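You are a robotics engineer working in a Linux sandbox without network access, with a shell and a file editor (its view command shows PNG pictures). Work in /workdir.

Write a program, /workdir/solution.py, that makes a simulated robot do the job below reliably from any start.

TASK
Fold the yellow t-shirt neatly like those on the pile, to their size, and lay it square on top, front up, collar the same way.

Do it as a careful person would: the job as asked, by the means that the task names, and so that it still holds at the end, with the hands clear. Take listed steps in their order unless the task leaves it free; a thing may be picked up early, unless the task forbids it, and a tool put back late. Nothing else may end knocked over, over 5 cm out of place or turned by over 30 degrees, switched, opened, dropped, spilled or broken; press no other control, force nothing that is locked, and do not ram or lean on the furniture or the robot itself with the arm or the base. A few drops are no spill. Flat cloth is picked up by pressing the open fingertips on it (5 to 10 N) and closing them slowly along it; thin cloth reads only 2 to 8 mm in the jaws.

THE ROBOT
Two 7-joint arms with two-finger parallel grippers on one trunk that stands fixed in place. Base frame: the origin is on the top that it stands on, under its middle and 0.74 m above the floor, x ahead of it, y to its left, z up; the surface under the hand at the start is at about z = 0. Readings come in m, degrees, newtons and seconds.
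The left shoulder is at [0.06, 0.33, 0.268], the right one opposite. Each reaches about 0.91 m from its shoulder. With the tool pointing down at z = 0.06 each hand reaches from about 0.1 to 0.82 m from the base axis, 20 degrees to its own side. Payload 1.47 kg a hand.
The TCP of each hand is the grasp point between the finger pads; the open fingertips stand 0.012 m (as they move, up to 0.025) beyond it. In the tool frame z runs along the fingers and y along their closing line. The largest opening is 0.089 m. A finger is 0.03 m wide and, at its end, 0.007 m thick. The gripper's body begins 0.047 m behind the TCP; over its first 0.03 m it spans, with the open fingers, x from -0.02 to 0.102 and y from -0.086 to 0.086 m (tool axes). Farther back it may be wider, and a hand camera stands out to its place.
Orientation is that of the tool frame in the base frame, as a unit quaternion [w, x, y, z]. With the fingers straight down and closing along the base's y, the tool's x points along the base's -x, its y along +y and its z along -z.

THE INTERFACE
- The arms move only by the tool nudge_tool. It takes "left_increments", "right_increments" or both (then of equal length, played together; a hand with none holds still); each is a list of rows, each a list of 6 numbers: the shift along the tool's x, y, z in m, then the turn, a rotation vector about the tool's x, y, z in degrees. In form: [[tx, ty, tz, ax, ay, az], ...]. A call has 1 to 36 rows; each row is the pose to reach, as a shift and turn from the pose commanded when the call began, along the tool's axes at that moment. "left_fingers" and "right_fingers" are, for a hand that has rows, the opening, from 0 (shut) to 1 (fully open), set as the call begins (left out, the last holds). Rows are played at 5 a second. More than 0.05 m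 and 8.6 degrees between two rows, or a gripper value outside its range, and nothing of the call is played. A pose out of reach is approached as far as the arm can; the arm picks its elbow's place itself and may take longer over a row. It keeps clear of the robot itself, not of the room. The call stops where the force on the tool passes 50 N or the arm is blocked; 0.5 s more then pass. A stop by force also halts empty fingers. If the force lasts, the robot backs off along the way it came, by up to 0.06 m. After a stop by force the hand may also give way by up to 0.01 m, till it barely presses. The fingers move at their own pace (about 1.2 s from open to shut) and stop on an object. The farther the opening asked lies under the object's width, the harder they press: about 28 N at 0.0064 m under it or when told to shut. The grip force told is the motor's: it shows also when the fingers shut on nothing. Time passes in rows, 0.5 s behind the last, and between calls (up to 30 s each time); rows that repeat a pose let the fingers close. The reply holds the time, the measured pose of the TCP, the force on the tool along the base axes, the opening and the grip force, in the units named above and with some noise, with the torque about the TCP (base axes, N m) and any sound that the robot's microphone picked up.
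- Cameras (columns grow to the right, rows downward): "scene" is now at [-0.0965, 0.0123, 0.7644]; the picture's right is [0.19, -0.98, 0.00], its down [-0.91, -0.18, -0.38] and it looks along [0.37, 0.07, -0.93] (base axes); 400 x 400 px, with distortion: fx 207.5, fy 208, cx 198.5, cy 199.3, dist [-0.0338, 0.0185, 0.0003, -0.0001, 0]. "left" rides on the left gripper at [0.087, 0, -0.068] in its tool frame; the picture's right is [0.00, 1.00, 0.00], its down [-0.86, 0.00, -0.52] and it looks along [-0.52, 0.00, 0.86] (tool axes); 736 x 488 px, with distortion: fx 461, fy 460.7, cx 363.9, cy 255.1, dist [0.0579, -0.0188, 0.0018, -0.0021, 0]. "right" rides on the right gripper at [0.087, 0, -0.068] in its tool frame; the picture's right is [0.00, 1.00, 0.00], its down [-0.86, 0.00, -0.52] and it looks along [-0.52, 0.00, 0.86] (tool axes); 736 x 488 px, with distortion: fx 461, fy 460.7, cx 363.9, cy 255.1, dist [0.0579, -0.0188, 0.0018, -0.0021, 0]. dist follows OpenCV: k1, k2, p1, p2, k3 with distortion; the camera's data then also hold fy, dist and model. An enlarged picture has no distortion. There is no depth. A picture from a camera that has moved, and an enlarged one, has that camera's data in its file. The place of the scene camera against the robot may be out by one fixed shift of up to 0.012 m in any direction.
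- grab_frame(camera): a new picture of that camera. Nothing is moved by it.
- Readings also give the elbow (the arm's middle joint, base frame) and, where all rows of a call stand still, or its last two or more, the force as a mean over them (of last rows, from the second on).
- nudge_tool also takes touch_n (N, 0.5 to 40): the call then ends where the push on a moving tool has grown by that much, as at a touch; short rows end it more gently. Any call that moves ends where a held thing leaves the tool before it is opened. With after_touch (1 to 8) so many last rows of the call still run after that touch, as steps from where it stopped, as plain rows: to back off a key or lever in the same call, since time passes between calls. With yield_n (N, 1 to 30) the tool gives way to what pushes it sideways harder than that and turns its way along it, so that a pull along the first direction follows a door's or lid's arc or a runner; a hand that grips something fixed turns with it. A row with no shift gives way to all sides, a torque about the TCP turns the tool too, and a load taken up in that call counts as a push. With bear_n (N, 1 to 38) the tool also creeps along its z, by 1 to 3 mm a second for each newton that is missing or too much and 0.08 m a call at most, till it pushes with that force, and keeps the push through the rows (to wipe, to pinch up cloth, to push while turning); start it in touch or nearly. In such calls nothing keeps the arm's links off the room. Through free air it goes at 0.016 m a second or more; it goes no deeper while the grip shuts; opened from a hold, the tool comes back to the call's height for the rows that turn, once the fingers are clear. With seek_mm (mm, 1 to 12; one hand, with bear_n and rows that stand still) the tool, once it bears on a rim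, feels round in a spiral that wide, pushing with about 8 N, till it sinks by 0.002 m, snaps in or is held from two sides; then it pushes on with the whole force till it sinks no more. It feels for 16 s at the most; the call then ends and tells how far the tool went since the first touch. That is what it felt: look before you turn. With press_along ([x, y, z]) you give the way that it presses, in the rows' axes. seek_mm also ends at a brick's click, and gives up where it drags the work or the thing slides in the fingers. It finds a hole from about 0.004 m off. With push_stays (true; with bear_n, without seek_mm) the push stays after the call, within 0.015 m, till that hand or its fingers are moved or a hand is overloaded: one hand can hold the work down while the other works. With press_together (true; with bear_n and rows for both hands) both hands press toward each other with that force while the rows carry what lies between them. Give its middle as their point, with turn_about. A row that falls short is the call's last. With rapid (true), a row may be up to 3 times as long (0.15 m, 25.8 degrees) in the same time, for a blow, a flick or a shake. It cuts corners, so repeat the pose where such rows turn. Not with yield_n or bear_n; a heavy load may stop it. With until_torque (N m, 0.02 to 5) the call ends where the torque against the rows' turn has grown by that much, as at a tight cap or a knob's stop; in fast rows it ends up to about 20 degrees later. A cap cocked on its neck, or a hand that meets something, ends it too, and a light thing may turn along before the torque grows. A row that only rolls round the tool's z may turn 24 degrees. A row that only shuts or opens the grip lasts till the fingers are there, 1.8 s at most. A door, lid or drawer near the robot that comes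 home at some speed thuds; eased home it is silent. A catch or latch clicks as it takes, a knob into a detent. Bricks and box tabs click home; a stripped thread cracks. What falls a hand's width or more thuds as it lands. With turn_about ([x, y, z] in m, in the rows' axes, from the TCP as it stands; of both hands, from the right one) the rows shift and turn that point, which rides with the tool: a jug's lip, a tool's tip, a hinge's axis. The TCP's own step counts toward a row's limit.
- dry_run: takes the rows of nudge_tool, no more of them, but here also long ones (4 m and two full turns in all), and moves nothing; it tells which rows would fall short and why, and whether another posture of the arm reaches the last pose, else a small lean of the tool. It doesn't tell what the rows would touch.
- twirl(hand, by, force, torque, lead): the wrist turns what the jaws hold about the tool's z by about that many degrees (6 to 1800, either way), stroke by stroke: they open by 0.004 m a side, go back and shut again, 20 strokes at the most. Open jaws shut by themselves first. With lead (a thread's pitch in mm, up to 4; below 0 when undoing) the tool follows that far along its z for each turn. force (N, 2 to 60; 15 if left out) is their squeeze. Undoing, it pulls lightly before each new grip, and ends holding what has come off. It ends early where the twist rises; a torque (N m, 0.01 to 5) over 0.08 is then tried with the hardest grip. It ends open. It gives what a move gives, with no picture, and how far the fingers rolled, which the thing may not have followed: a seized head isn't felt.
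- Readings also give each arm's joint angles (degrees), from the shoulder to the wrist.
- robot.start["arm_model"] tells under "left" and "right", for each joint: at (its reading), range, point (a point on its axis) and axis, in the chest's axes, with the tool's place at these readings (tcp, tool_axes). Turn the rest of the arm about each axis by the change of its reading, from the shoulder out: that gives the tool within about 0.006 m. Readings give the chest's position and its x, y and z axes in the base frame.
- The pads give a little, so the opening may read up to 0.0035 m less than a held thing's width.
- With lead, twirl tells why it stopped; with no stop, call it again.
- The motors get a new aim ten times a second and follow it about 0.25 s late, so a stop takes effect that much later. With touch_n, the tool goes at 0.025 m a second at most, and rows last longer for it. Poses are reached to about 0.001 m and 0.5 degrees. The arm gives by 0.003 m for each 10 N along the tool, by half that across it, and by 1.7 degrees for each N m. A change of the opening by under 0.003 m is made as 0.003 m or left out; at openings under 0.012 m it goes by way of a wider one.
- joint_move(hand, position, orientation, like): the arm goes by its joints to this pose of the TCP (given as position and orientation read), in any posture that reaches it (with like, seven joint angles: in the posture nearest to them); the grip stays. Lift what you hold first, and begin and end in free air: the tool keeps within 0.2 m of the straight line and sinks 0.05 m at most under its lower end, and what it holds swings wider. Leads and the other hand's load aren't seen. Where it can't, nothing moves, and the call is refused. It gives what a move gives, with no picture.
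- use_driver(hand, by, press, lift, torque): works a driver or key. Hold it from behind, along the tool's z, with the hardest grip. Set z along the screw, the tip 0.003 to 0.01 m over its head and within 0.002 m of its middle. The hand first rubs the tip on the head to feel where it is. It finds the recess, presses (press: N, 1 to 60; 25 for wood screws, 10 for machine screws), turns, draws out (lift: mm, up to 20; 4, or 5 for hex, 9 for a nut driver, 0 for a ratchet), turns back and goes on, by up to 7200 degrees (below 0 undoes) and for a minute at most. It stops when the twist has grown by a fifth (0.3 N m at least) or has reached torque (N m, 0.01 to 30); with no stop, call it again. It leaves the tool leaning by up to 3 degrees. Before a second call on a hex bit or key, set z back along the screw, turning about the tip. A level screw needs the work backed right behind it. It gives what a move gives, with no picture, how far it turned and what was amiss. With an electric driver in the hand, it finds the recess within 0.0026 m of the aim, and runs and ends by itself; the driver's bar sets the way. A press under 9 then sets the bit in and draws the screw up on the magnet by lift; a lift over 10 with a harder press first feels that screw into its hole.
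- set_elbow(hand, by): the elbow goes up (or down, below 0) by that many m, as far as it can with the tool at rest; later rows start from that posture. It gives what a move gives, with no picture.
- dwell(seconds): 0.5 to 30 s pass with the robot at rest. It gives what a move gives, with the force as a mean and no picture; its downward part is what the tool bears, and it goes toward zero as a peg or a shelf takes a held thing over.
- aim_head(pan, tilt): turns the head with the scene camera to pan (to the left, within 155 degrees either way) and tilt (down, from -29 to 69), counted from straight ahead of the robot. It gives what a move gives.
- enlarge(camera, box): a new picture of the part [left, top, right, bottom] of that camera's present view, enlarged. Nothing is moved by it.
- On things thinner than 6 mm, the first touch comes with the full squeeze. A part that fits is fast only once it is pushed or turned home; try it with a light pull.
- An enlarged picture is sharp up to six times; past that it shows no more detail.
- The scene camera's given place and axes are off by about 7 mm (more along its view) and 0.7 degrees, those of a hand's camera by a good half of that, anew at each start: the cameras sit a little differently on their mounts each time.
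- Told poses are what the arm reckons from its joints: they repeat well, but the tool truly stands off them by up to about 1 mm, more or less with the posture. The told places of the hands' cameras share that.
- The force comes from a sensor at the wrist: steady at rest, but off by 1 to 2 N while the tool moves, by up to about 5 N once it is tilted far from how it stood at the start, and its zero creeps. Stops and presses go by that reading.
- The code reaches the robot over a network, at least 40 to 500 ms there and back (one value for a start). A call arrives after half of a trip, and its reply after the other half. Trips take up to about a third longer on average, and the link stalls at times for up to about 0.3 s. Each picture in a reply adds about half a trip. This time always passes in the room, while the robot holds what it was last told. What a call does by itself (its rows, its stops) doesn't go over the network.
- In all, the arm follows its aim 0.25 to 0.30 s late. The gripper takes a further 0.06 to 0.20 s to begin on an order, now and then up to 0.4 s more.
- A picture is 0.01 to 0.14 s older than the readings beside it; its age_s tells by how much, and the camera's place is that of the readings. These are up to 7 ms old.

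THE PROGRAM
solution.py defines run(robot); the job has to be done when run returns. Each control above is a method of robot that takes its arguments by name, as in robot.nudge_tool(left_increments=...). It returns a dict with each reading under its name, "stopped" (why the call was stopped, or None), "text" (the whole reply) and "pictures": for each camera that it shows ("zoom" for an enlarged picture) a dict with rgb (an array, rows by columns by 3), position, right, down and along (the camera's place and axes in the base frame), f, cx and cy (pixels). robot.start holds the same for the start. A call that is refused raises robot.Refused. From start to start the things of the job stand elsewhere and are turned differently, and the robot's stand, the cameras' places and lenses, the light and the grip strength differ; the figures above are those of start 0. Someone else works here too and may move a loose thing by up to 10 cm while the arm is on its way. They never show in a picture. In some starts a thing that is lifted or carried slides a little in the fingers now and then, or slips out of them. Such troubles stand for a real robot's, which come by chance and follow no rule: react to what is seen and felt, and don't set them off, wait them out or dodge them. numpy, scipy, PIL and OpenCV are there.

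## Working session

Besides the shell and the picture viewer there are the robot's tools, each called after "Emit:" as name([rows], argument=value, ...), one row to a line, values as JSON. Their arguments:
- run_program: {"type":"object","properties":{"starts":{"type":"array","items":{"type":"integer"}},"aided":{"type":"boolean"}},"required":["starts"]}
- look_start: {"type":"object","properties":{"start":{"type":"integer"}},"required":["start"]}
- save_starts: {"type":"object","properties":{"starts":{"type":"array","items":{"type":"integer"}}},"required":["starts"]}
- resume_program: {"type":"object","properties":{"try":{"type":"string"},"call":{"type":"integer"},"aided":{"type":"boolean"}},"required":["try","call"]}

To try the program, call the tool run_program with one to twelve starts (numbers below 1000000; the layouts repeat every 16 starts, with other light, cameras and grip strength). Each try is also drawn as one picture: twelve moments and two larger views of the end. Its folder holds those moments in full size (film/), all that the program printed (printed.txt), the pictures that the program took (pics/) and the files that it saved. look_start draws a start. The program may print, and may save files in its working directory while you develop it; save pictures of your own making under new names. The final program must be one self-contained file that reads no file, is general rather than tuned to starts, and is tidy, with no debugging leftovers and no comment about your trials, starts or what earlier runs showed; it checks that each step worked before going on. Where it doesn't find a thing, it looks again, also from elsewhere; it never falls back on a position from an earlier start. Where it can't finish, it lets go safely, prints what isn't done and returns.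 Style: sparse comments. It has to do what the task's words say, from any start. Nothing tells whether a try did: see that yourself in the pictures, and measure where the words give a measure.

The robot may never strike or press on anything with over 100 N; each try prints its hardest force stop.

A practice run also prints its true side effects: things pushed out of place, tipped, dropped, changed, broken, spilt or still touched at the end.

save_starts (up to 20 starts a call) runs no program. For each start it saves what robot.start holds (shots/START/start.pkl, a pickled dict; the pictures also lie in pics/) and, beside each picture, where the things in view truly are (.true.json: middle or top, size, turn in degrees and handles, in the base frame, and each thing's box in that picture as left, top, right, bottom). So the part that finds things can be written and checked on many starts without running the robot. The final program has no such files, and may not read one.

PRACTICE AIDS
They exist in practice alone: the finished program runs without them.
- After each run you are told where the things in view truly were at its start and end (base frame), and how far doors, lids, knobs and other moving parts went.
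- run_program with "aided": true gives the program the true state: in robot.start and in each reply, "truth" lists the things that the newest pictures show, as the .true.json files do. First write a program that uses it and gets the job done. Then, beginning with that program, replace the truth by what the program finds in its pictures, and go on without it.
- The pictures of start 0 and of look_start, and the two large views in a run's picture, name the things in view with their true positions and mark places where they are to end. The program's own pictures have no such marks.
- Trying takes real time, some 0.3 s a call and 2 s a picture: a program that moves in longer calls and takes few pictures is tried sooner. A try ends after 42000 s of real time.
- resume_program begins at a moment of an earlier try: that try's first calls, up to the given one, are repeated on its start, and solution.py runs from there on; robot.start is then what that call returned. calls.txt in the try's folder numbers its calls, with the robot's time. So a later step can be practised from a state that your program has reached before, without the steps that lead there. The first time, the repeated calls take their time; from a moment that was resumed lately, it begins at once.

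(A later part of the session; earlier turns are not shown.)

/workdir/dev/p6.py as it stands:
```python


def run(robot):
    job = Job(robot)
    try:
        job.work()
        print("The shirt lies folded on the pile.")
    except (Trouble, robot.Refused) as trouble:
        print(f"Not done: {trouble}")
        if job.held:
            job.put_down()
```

View /tmp/m.png

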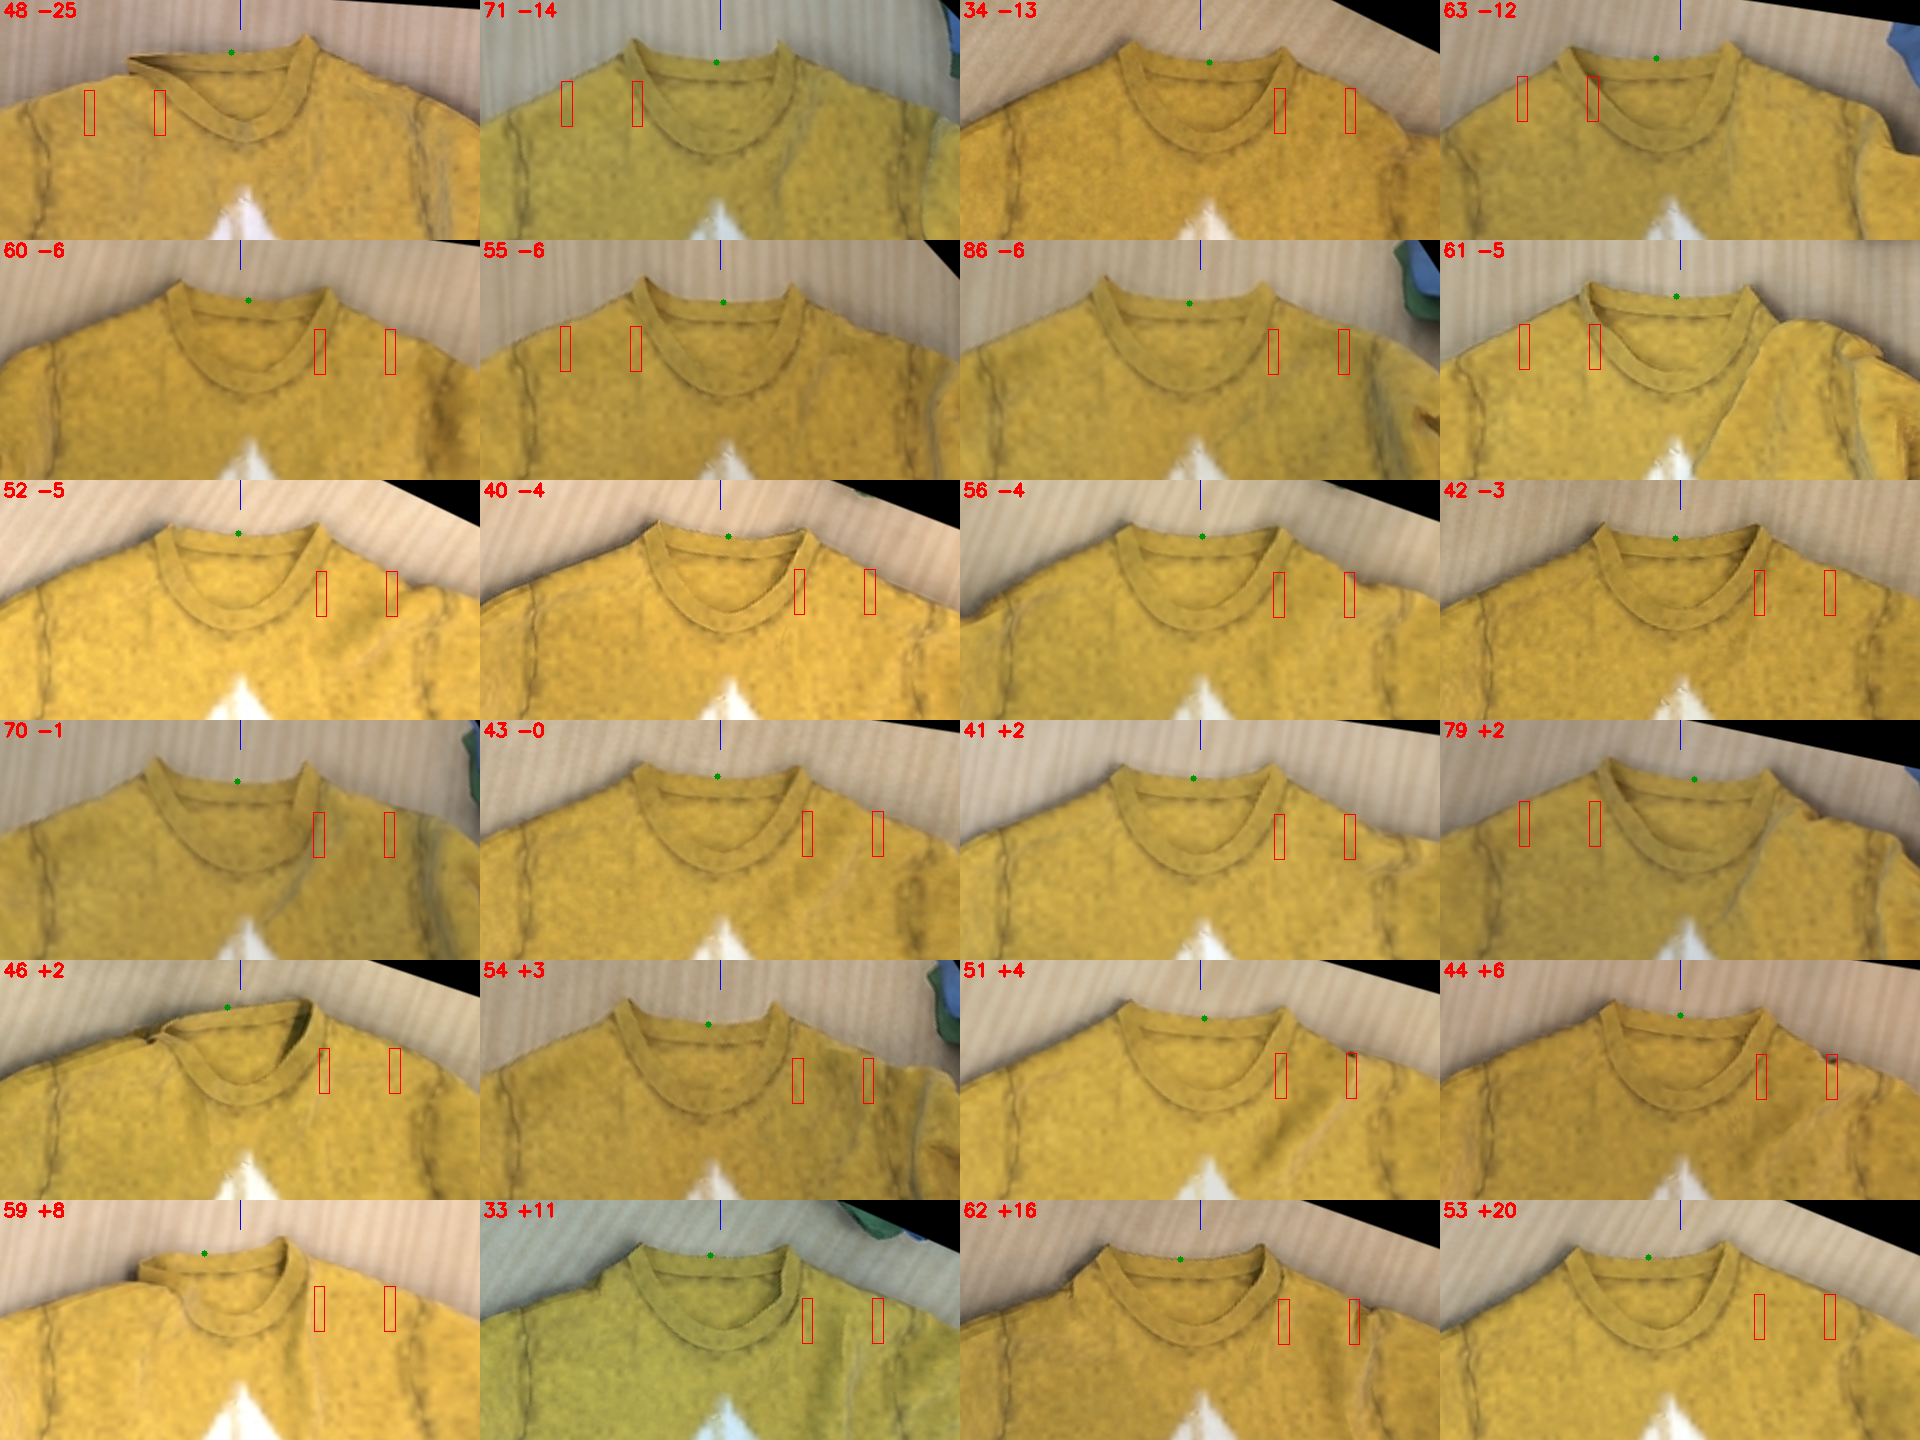

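```bash
cd /workdir/dev; wc -l p1.py p2.py p3.py p4.py p5.py p6.py e11.py photo.py
```

```text
  294 p1.py
  104 p2.py
  371 p3.py
  163 p4.py
  201 p5.py
   11 p6.py
   41 e11.py
   44 photo.py
 1229 total
```

```bash
cd /workdir/dev; cat p5.py
```

```text
FOLD = 0.237            # from the neck down to the cross fold
HANG = 0.395            # of the shirt below the hands, held by its hem or shoulders
TUCK_BITE, STACK_BITE = 0.04, 0.06      # the jaws' opening before they pinch
HALF = 0.077            # from the middle line to the pinch for the first side fold
PANEL = 0.156           # from that pinch to the other side fold
TOE = 7                 # fingers that point inward keep the tucked sides shut while the strip hangs
PRELEAN = 12
MAX_STEPS = 12

# The hands' paths as they lay the cloth: how far they have still to go, and their height.
CUFFS_PATH = [(0.26, 0.35), (0.27, 0.285), (0.13, 0.215), (0.02, 0.13), (0, 0.02)]
FLAT_PATH = [(HANG + 0.035, HANG + 0.065), (HANG + 0.04, HANG + 0.015), (HANG - 0.02, HANG - 0.03), (0.04, 0.035), (0, 0.018)]
TUCK_PATH = [(PANEL - 0.18, PANEL + 0.19), (PANEL - 0.058, PANEL + 0.065), (PANEL + 0.03, PANEL - 0.005),
             (PANEL - 0.03, PANEL - 0.025), (0.04, 0.04), (0, 0.014)]
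DROP = FOLD - STACK_BITE / 2
STACK_PATH = [(DROP - 0.01, PILE_TOP + DROP + 0.06), (DROP + 0.01, PILE_TOP + DROP + 0.01), (DROP - 0.04, PILE_TOP + DROP - 0.025),
              (0.03, PILE_TOP + 0.038), (0, PILE_TOP + 0.021)]


class Job(Worker):
    """The steps of the job. Each returns the frame in which it has left the shirt."""

    def stack_lay(self):
        return Lay(self.table, STACK_PATH, 0.14, Frame([self.pile.at(0, 0.206)], [self.pile.heading + 180]), np.zeros(1))

    def tuck_lays(self):
        """The lays for a shirt held along its left and along its right side."""
        half = np.array([(0.195, -0.025), (0.225, 0.005), (0.225, 0.14), (0.195, 0.17)])
        footprint = np.vstack([half, half[::-1] * (-1, 1)])
        room = placements(self.table, self.pile, footprint, (0.19 * BOTH, -0.06))
        stack = self.stack_lay()

        def stacking(frames, side):
            ends, costs = (frames.at(0, -0.015), frames.at(0, 0.125)), []
            for order in BOTH:
                start, lay = line_between(*ends[::order], 0.015), lines_along(stack.frames, -order * side, stack.width, STACK_PATH[::2])
                costs.append(least_cost(self.table, start, *lay) + 5 * least_cost(self.table, start))
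            return np.min(costs, 0)

        return {side: Lay(self.table, TUCK_PATH, 0.37, *room, lambda frames, side=side: stacking(frames, side)) for side in BOTH}

    def spread(self, cloth):
        """Lifts a heap by its two farthest ends, which are the sleeves as a rule, and draws it out."""
        cloth = self.look_behind(cloth)
        ends = cloth.ends()
        inward = np.array([cloth.inward(end) for end in ends])

        def hem_pinch(frames):
            corners = frames.at(0.125, 0.19), frames.at(-0.125, 0.19)
            return np.min([least_cost(self.table, line_between(*corners[::order], 0), skew=90) for order in BOTH], 0)

        footprint = np.array([(0.21, -0.03), (0.15, 0.26), (-0.15, 0.26), (-0.21, -0.03)])
        room = placements(self.table, self.pile, footprint, (0.21 * BOTH, -0.02))
        spots = ends + np.linspace(0.015, 0.03, 6)[:, None, None] * inward
        spots = spots[np.argmin(np.maximum(inside(self.pile.corners, spots), -0.026), 0), [0, 1]]
        plan = Lay(self.table, CUFFS_PATH, 0.41, *room, hem_pinch).plan(spots, self.pile.up)
        bends = [np.clip(wrap(angle(inward[np.argmin(norm(ends - tips[:2]))]) - plan.line[3] - 90, 180), -25, 25)
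                 for tips in tips_of(plan.line).values()]
        self.pinch(plan, 0.012, 0.03, 0.0025, bends=bends)
        self.held = plan.offsets
        self.lift(plan.line[:2], plan.lines(plan.line[4], CUFFS_PATH)[0])
        width = self.tauten(0.52 - plan.line[4], 0.045)
        self.carry(plan.lines(width - 0.01, CUFFS_PATH))
        self.let_go()
        return Frame(plan.frame.at(0, 0.22 - LENGTH), plan.frame.heading)

    def lay_flat(self, spots, lead, toward, by_hem):
        """Hangs the shirt by its hem or its shoulders and lays it out where its sides can be tucked under."""
        def shirt(frames):
            return Frame(frames.at(0, HANG if by_hem else HANG - LENGTH), frames.heading + 180 * by_hem)

        tucks = [(side, lay.best(facing)) for side, lay in self.tuck_lays().items() for facing in BOTH]

        def tucking(frames):
            costs = []
            for side, tuck in tucks:
                if tuck:
                    edge = Frame(shirt(frames).at(side * HALF, 0.225), shirt(frames).heading + 90 * side)
                    start, first = lines_along(edge, tuck.facing, 0.37, [(0, 0)])[0], tuck.lines(0.37, TUCK_PATH)[0]
                    costs.append(tuck.cost + least_cost(self.table, start, (start + first) / 2, first))
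            return np.min(costs, 0)

        footprint = SHIRT + (0, 0.04) * (SHIRT[:, 1:] == LENGTH) + (0, HANG - LENGTH)
        if by_hem:
            footprint = (0, HANG) - SHIRT + (0, 0.035) * (SHIRT[:, 1:] == 0)
        room = placements(self.table, self.pile, footprint, (0.14 * BOTH, 0))
        plan = Lay(self.table, FLAT_PATH, norm(spots[0] - spots[1]), *room, tucking, skew=90).plan(spots, lead)
        inward = toward - spots.mean(0)
        self.pinch(plan, 0.012, 0.04, 0.0032, retry=0.008 * inward / norm(inward))
        self.lift(toward, plan.lines(plan.line[4], FLAT_PATH)[0])
        self.carry(plan.lines(plan.line[4], FLAT_PATH), step=0.025)
        self.let_go()
        return shirt(plan.frame)

    def by_hem(self, cloth, frame):
        corners = np.array([cloth.farthest(0.7 * side * frame.across - frame.up) for side in BOTH])
        hem = Frame(corners.mean(0), angle(corners[0] - corners[1]) - 90)
        spots = cloth.edge(hem.at(BOTH * (norm(corners[0] - corners[1]) / 2 - 0.032), -0.08), -hem.up, 0.028)
        return self.lay_flat(spots, -hem.up, hem.at(0, -0.15), True)

    def by_shoulders(self, cloth, frame, turn_over=False):
        spots = cloth.edge(frame.at(0.1 * BOTH, 0.15), frame.up, 0.022)
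        return self.lay_flat(spots, -frame.up if turn_over else frame.up, frame.at(0, 0.17), False)

    def tuck(self, cloth, frame):
        """Hangs the shirt along one side fold, and lays it down in an S so that both sides end underneath."""
        choices = []
        for side, lay in self.tuck_lays().items():
            spots = np.array([cloth.edge(frame.at(side * HALF, 0.2), way * frame.up, 0.026) for way in BOTH])
            try:
                choices.append((lay.plan(spots, side * frame.across), side, frame.local(spots.mean(0))[1]))
            except Trouble:
                continue
        if not choices:
            raise Trouble("the hands cannot tuck the sides under from there")
        plan, side, middle = min(choices, key=lambda choice: choice[0].cost)
        self.pinch(plan, 0.012, TUCK_BITE, 0.0032)
        self.lift(plan.line[:2] - 0.15 * side * frame.across, plan.lines(plan.line[4], TUCK_PATH)[0])
        self.carry(plan.lines(self.tauten(0.04, 0.003), TUCK_PATH), step=0.02)
        self.let_go(away=(*(0.04 * plan.frame.up), 0.006), opening=0.025)
        return Frame(plan.frame.at(-side * middle, HALF - TUCK_BITE / 2), plan.frame.heading - 90 * side)

    def stack(self, cloth, frame):
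        """Lifts the strip at its middle, so that it folds in half, and lays it on the pile."""
        rims = np.array([cloth.edge(frame.at(0, FOLD), side * frame.across) for side in BOTH])
        inset = min(0.022, (norm(rims[0] - rims[1]) - 0.13) / 2)
        plan = self.stack_lay().plan(rims - np.outer(BOTH, inset * frame.across), -frame.up)
        hanging = plan.lines(plan.line[4], STACK_PATH)
        leans = eased(self.table, poses_on(np.array(hanging), plan.offsets, (TOE, TOE)), {}, stiff=True)
        toes = [min(over(dot(leans[hand][:, 4:], unit(hanging[0][3] - 90 * SIDE[hand])).mean() - TOE), PRELEAN) for hand in HANDS]
        self.pinch(plan, 0.016, STACK_BITE, 0.006, force=8, toes=toes)
        width = self.line()[4]
        self.lift(plan.line[:2], plan.lines(width, STACK_PATH)[0], TOE)
        self.arms.stay(HANDS, 3)
        if self.eyes.moved(blue, PILE_TOP):
            self.carry([joined(plan.line[:2], self.line()[2], plan.line[3], width)], TOE)
            self.eyes.look()
            self.pile = self.eyes.pile()
            plan.frame = self.stack_lay().frames[0]
        self.carry(plan.lines(width, STACK_PATH), TOE, step=0.02)
        self.let_go(away=(*(0.025 * plan.frame.up), 0.02), opening=0.032)
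        return self.pile

    def look(self):
        """Finds the pile and the shirt, turning the head where they are not in sight."""
        for pan in (25, -25, 0):
            self.eyes.look()
            try:
                cloth = self.eyes.cloth()
                if not self.pile or inside(self.pile.corners, cloth.outline).max() < 0.03:
                    self.pile = self.eyes.pile()
                return cloth
            except Trouble as trouble:
                missing = trouble
                self.arms.call("aim_head", pan=pan, tilt=60)
        raise missing

    def next_step(self, cloth, last, frame):
        """Chooses a step from how the shirt lies and from the last step. Returns it and its arguments."""
        if last == self.spread:
            return self.by_hem, cloth, frame
        if cloth.boat:
            strip, flaws = cloth.as_strip(cloth.boat, self.pile.width)
            if flaws.max() < 1:
                return self.stack, cloth, strip
        if cloth.boat or frame:
            frame, flaws = cloth.as_flat(cloth.boat or frame)
            if flaws.max() < 1:
                return (self.tuck, cloth, frame) if cloth.boat else (self.by_shoulders, cloth, frame, True)
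            if last == self.by_hem:
                return self.by_shoulders, cloth, frame
            if last == self.by_shoulders:
                return self.by_hem, cloth, frame
        return self.spread, cloth

    def packet_flaws(self):
        self.eyes.look()
        return self.eyes.cloth(PACKET_TOP).as_packet(self.pile)

    def work(self):
        """Takes step after step, each chosen from a new look, till the shirt lies on the pile."""
        self.set_up()
        last = frame = None
        failures = 0
        for _ in range(MAX_STEPS):
            cloth = self.look()
            step, *args = self.next_step(cloth, last, frame) if failures < 2 else (self.spread, cloth)
            try:
                last, frame, failures = step, step(*args), 0
            except (Trouble, self.arms.robot.Refused) as trouble:
                print(f"{step.__name__} did not work: {trouble}")
                failures += 1
                if self.put_down():
                    last = frame = None
            if last == self.stack:
                if self.packet_flaws().max() >= 1:
                    raise Trouble("the shirt lies on the pile, but not neatly")
                return
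        raise Trouble("the shirt is not folded")
```

```bash
cd /workdir/dev; cat p4.py; cat p6.py; cat e11.py; cat photo.py; cat build.sh mockall.sh
```

```text
class Worker:
    """What the hands do with cloth, whatever the step."""

    def __init__(self, robot):
        table, wood = find_table(robot.start["pictures"]["scene"])
        self.arms = Arms(robot, table)
        self.eyes = Eyes(self.arms, wood)
        self.pile = None
        self.held = {}
        self.refuge = None

    @property
    def table(self):
        return self.arms.table

    def go(self, goals, **options):
        self.check_arrival(goals, self.arms.move(goals, **options))

    def check_arrival(self, goals, stopped):
        miss = max(norm(self.arms.pose(hand)[:3] - way[-1][:3]) for hand, way in goals.items())
        if miss > 0.02:
            raise Trouble(f"a hand fell short by {miss:.2f} m: {stopped}")

    def travel(self, poses):
        """Moves the empty hands one after the other, first the one that has room."""
        def blocked(hand):
            return faults(self.table, {**self.arms.poses(), hand: poses[hand]})[-1]

        for hand in sorted(poses, key=blocked):
            if norm((self.arms.pose(hand) - poses[hand]) * (1, 1, 1, 1e-3, 1e-3, 1e-3)) > 0.005:
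                self.check_arrival({hand: [poses[hand]]}, self.arms.travel(hand, poses[hand]))

    def park(self, opening=None):
        """Takes the hands up and out of the camera's way."""
        lifted, parked = {}, {}
        for hand, pose in self.arms.poses().items():
            ways = -SIDE[hand] * np.arange(0, 60, 5)
            spots = BASE[hand] + 0.34 * unit(ways)
            best = np.argmax(np.minimum(inside(self.table, spots), 0.15))
            pointing = axes(pose)[2]
            pose[:3] += pointing * over(0.15 - pose[2]) / min(pointing[2], -0.7)
            lifted[hand] = [pose]
            parked[hand] = joined(spots[best], 0.33, np.clip(pose[3], ways[best] - 90, ways[best] + 90), 0, 0)
        self.arms.move(lifted, opening=opening)
        self.travel(parked)

    def set_up(self):
        """Finds the table, and the scene camera's true place from where it sees the fingertips."""
        self.arms.call("aim_head", pan=0, tilt=60)
        self.park(opening=0)
        self.eyes.look()
        eye, middle, sightings = self.eyes.scene["position"][:2], self.table.mean(0), []
        for x, y in ((0.46, 0.28), (0.24, 0.13), (0.42, 0.12)):
            goals = {}
            for hand in HANDS:
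                spots = np.linspace((x, SIDE[hand] * y), middle, 20)
                spot = spots[np.argmax(np.minimum(inside(self.table, spots), 0.16))]
                goals[hand] = [joined(spot, 0.14, angle(spot - eye), *(-25 * unit(angle(spot - eye))))]
            self.arms.move(goals)
            for pose in self.arms.poses().values():
                picture = self.eyes.zoom(pose[None, :3])
                *points, match = find_tips(picture, pose)
                if match > 0.85:
                    sightings.append((picture, *points))
            if len(sightings) >= 4:
                break
        self.eyes.fix = camera_fix(sightings)
        self.park(opening=OPEN)
        self.eyes.look()
        self.arms.table, self.eyes.wood = find_table(self.eyes.scene)

    def look_behind(self, cloth):
        """Looks back at the cloth from its far side with a hand's camera."""
        way = angle(cloth.centre - self.eyes.scene["position"][:2])
        views = [(hand, upright(hand, joined(cloth.centre + 0.12 * unit(way + turn), 0.27), way + turn), turn)
                 for hand in HANDS for turn in (0, -30, 30)]
        hand, pose, _ = min(views, key=lambda v: faults(self.table, {v[0]: v[1]}).sum() + 1e-4 * abs(v[2])
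                            + 1e-3 * norm(v[1][4:]) + 0.01 * norm(v[1][:2] - BASE[v[0]]))
        self.travel({hand: pose})
        return self.eyes.carved(cloth, hand)

    def press_and_shut(self, hands, force):
        for _ in range(9):
            self.arms.stay(hands, 4, bear_n=force)
            if min(self.arms.force(hand)[2] for hand in hands) > 0.6 * force:
                break
        for _ in range(3):
            self.arms.stay(hands, 1, 0, bear_n=force)
            if max(map(self.arms.width, hands)) < 0.01:
                break

    def pinch(self, plan, z, opening, least, force=6, bends=(0, 0), toes=(0, 0), retry=(0, 0)):
        """Presses the open fingertips on the cloth and shuts them, again where they hold less than the least."""
        arms = self.arms
        ways = {}
        for hand, pose in poses_on(plan.line, plan.offsets, toes).items():
            floor = z + PACKET_TOP * (inside(self.pile.corners, pose[:2]) > -0.012)
            hover = np.interp(norm(pose[:2] - BASE[hand]), (0.27, 0.36), (0.22, 0.11))      # a folded arm arrives with its elbow askew
            ways[hand] = joined(pose[:2], floor + np.linspace(hover, 0, 4), pose[3] + bends[HANDS.index(hand)], *pose[4:])
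        ways = eased(self.table, ways, {}, level=True)
        low = {hand: way[-1] for hand, way in ways.items()}
        self.travel({hand: way[0] for hand, way in ways.items()})
        self.go({hand: [low[hand]] for hand in HANDS}, opening=opening, level=True, step=0.02)
        if self.eyes.moved(yellow, CLOTH_TOP):
            raise Trouble("the shirt has moved")
        self.press_and_shut(HANDS, force)
        thin = [hand for hand in HANDS if arms.width(hand) < least]
        if thin:
            arms.stay(thin, 1, opening + 0.005, bear_n=2)
            arms.move({hand: [low[hand] + (0, 0, 0.01, 0, 0, 0), low[hand] + (*retry, 0, 0, 0, 0)] for hand in thin}, step=0.02)
            self.press_and_shut(thin, force + 2)
        self.held = {hand: pose[3] - self.line()[3] for hand, pose in arms.poses().items()}
        self.refuge = self.line()
        self.check_hold()

    def line(self):
        left, right = self.arms.poses().values()
        return line_between(left[:2], right[:2], (left[2] + right[2]) / 2)

    def check_hold(self):
        if any(self.arms.width(hand) < 0.001 for hand in self.held):
            raise Trouble("the cloth is not in the fingers")

    def through(self, lines, toe=0):
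        """The hands' goals for taking the held cloth through the lines, with the fingers turned inward by toe."""
        keys = np.vstack([self.line(), *lines])
        keys = np.concatenate([np.linspace(a, b, 2 + int(abs(b[3] - a[3]) / 6.4))[1:] for a, b in zip(keys, keys[1:])])
        return poses_on(keys, self.held, (toe, toe))

    def carry(self, lines, toe=0, step=0.035):
        self.go(self.through(lines, toe), step=step, stiff=toe > 0)
        self.check_hold()

    def lift(self, toward, line, toe=0):
        """Peels the held cloth off the table toward a point, and takes it to the line."""
        now = self.line()
        self.carry([joined(toward, line[2], *now[3:]), joined(line[:4], now[4])], toe)

    def tauten(self, most, step):
        """Draws the hands apart till the cloth pulls on them. Returns their distance."""
        apart = most / 2 * unit(self.line()[3] + 90)
        self.arms.move({hand: [pose + (*(SIDE[hand] * apart), 0, 0, 0, 0)] for hand, pose in self.arms.poses().items()},
                       step=step, touch_n=2.5)
        self.check_hold()
        return self.line()[4]

    def let_go(self, away=(0, 0, 0), opening=0.05):
        self.held = {}
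        self.arms.stay(HANDS, 1, opening)
        if np.any(away):
            self.arms.move({hand: [pose + (*away, 0, 0, 0)] for hand, pose in self.arms.poses().items()}, step=0.012)
        self.park()

    def put_down(self):
        """Lowers what is held where it came from, and takes the hands clear. Returns whether the cloth was in the air."""
        now = self.line()
        aloft = bool(self.held) and now[2] > 0.08
        if aloft:
            self.arms.move(self.through([joined(self.refuge[:2], z, self.refuge[3], now[4]) for z in (now[2], self.refuge[2] + 0.06)]))
        self.let_go()
        return aloft


def run(robot):
    job = Job(robot)
    try:
        job.work()
        print("The shirt lies folded on the pile.")
    except (Trouble, robot.Refused) as trouble:
        print(f"Not done: {trouble}")
        if job.held:
            job.put_down()


_look, _next, _flaws, _run = Job.look, Job.next_step, Job.packet_flaws, run
def look(w):
    last, frame = getattr(w, "_last", None), getattr(w, "_frame", None)
    name = last
    if GHOST and last:
        g = Grid(frame.at(0, 0.2), 0.4, 0.0015)
        shape = {"spread": np.array([(.21, .19), (.15, .435), (-.15, .435), (-.21, .19)]), "tuck": STRIP}.get(name, SHIRT)
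        return Cloth(g, g.draw(frame.at(*shape.T)), frame)
    cloth = (w.mock_look() if GHOST else _look(w))
    keep(w, TAGS.get(name, "start" if name is None else name), w.eyes.shirt, cloth, pile=(w.pile.neck, w.pile.heading, w.pile.width, w.pile.length), frame=None if frame is None else (frame.neck, frame.heading))
    if cloth.boat and last: log("FLAWS flat", cloth.as_flat(cloth.boat)[1], "strip", cloth.as_strip(cloth.boat, w.pile.width)[1])
    return cloth
Job.look = look
def traced(name):
    f = getattr(Job, name)
    def step(w, *a):
        log("STEP", name)
        try:
            frame = f(w, *a)
        except Exception as e:
            log("TROUBLE", name, repr(e)); w._last = "failed " + name; raise
        w._last, w._frame = name, frame
        DATA.setdefault('frames', []).append((name, frame.neck, frame.heading))
        return frame
    step.__name__ = name
    setattr(Job, name, step)
for _n in ("spread", "by_hem", "by_shoulders", "tuck", "stack"): traced(_n)
def packet_flaws(w):
    if GHOST: return np.zeros(1)
    f = _flaws(w); log("FLAWS packet", f); end(w)
    return f
Job.packet_flaws = packet_flaws
def run(robot):
    try:
        _run(robot)
    except Exception as e:
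        log(traceback.format_exc()); print("crashed", e)
    finally:
        pickle.dump(DATA, open("data.pkl", "wb"))


def photos(w, tag, views=("top", 90, -90, 180)):
    P = w.pile; c = P.at(0, 0.115)
    for view in views:
        cands = []
        for hand in HANDS:
            az = azimuth(hand, c); other = [h for h in HANDS if h != hand][0]
            for d in (range(-150, 151, 30) if view == "top" else (0, -20, 20, -40, 40)):
                if view == "top":
                    way = az + d; pose = joined(c - 0.067 * unit(way), 0.28, way, *(31 * unit(way)))
                else:
                    way = az + wrap(P.heading + view + d - az); pose = joined(c + 0.15 * unit(way), 0.17, way, 0, 0)
                f = faults(w.table, {hand: pose, other: w.arms.pose(other)}).sum()
                if f < 0.002 and norm(pose[:2] - BASE[hand]) > 0.27: cands.append((abs(d) + 50 * norm(pose[:2] - BASE[hand]), hand, pose))
        if not cands: continue
        _, hand, pose = min(cands, key=lambda v: v[0])
        w.travel({hand: pose})
        if not GHOST: keep(w, "photo %s %s" % (tag, view), w.arms.call("grab_frame", camera=hand)["pictures"][hand], pile=(P.neck, P.heading, P.width, P.length))
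        w.park()
def pat(w):
    P = w.pile; c = P.at(0, 0.17)
    def bad(h):
        way = azimuth(h, c) + wrap(P.heading - azimuth(h, c), 180)
        return sum(faults(w.table, {**w.arms.poses(), h: joined(P.at(a, d), z, way, 0, 0)}).sum() + over(0.27 - norm(P.at(a, d) - BASE[h])) for a in (-0.04, 0.04) for d in (0.13, 0.21) for z in (0.06, 0.2))
    hand = min(HANDS, key=bad); az = azimuth(hand, c)
    if bad(hand) > 0.01: return log("NO PAT")
    way = az + wrap(P.heading - az, 180)
    for k, (a, d) in enumerate([(0.04, 0.21), (-0.04, 0.21), (-0.04, 0.13), (0.04, 0.13)]):
        pose = lambda z: joined(P.at(a, d), z, way, 0, 0)
        if k == 0: w.travel({hand: pose(0.2)})
        w.arms.move({hand: [pose(0.095), pose(0.08)]}, opening=0.05)
        w.arms.move({hand: [pose(0.045)]}, step=0.005, touch_n=10)
        w.arms.move({hand: [pose(0.095)]})
    w.park()
_pf = Job.packet_flaws
def packet_flaws(w):
    f = _pf(w)
    photos(w, "a")
    pat(w)
    if not GHOST: log("FLAWS patted", _flaws(w)); end(w)
    photos(w, "b", ("top", 90))
    return f
Job.packet_flaws = packet_flaws
cd /workdir/dev; (cat p1.py p2.py p3.py p4.py p5.py p6.py dbg.py $1; echo "GHOST = False") > ../solution.py; python3 -c "import ast;ast.parse(open('/workdir/solution.py').read())"
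cd /workdir/dev; (python3 mock.py $1 0 1 2 3 4 5 6 7 > /tmp/a.txt 2>&1 &  python3 mock.py $1 8 9 10 11 12 13 14 15 > /tmp/b.txt 2>&1; wait); cat /tmp/a.txt /tmp/b.txt | cut -c1-330
```

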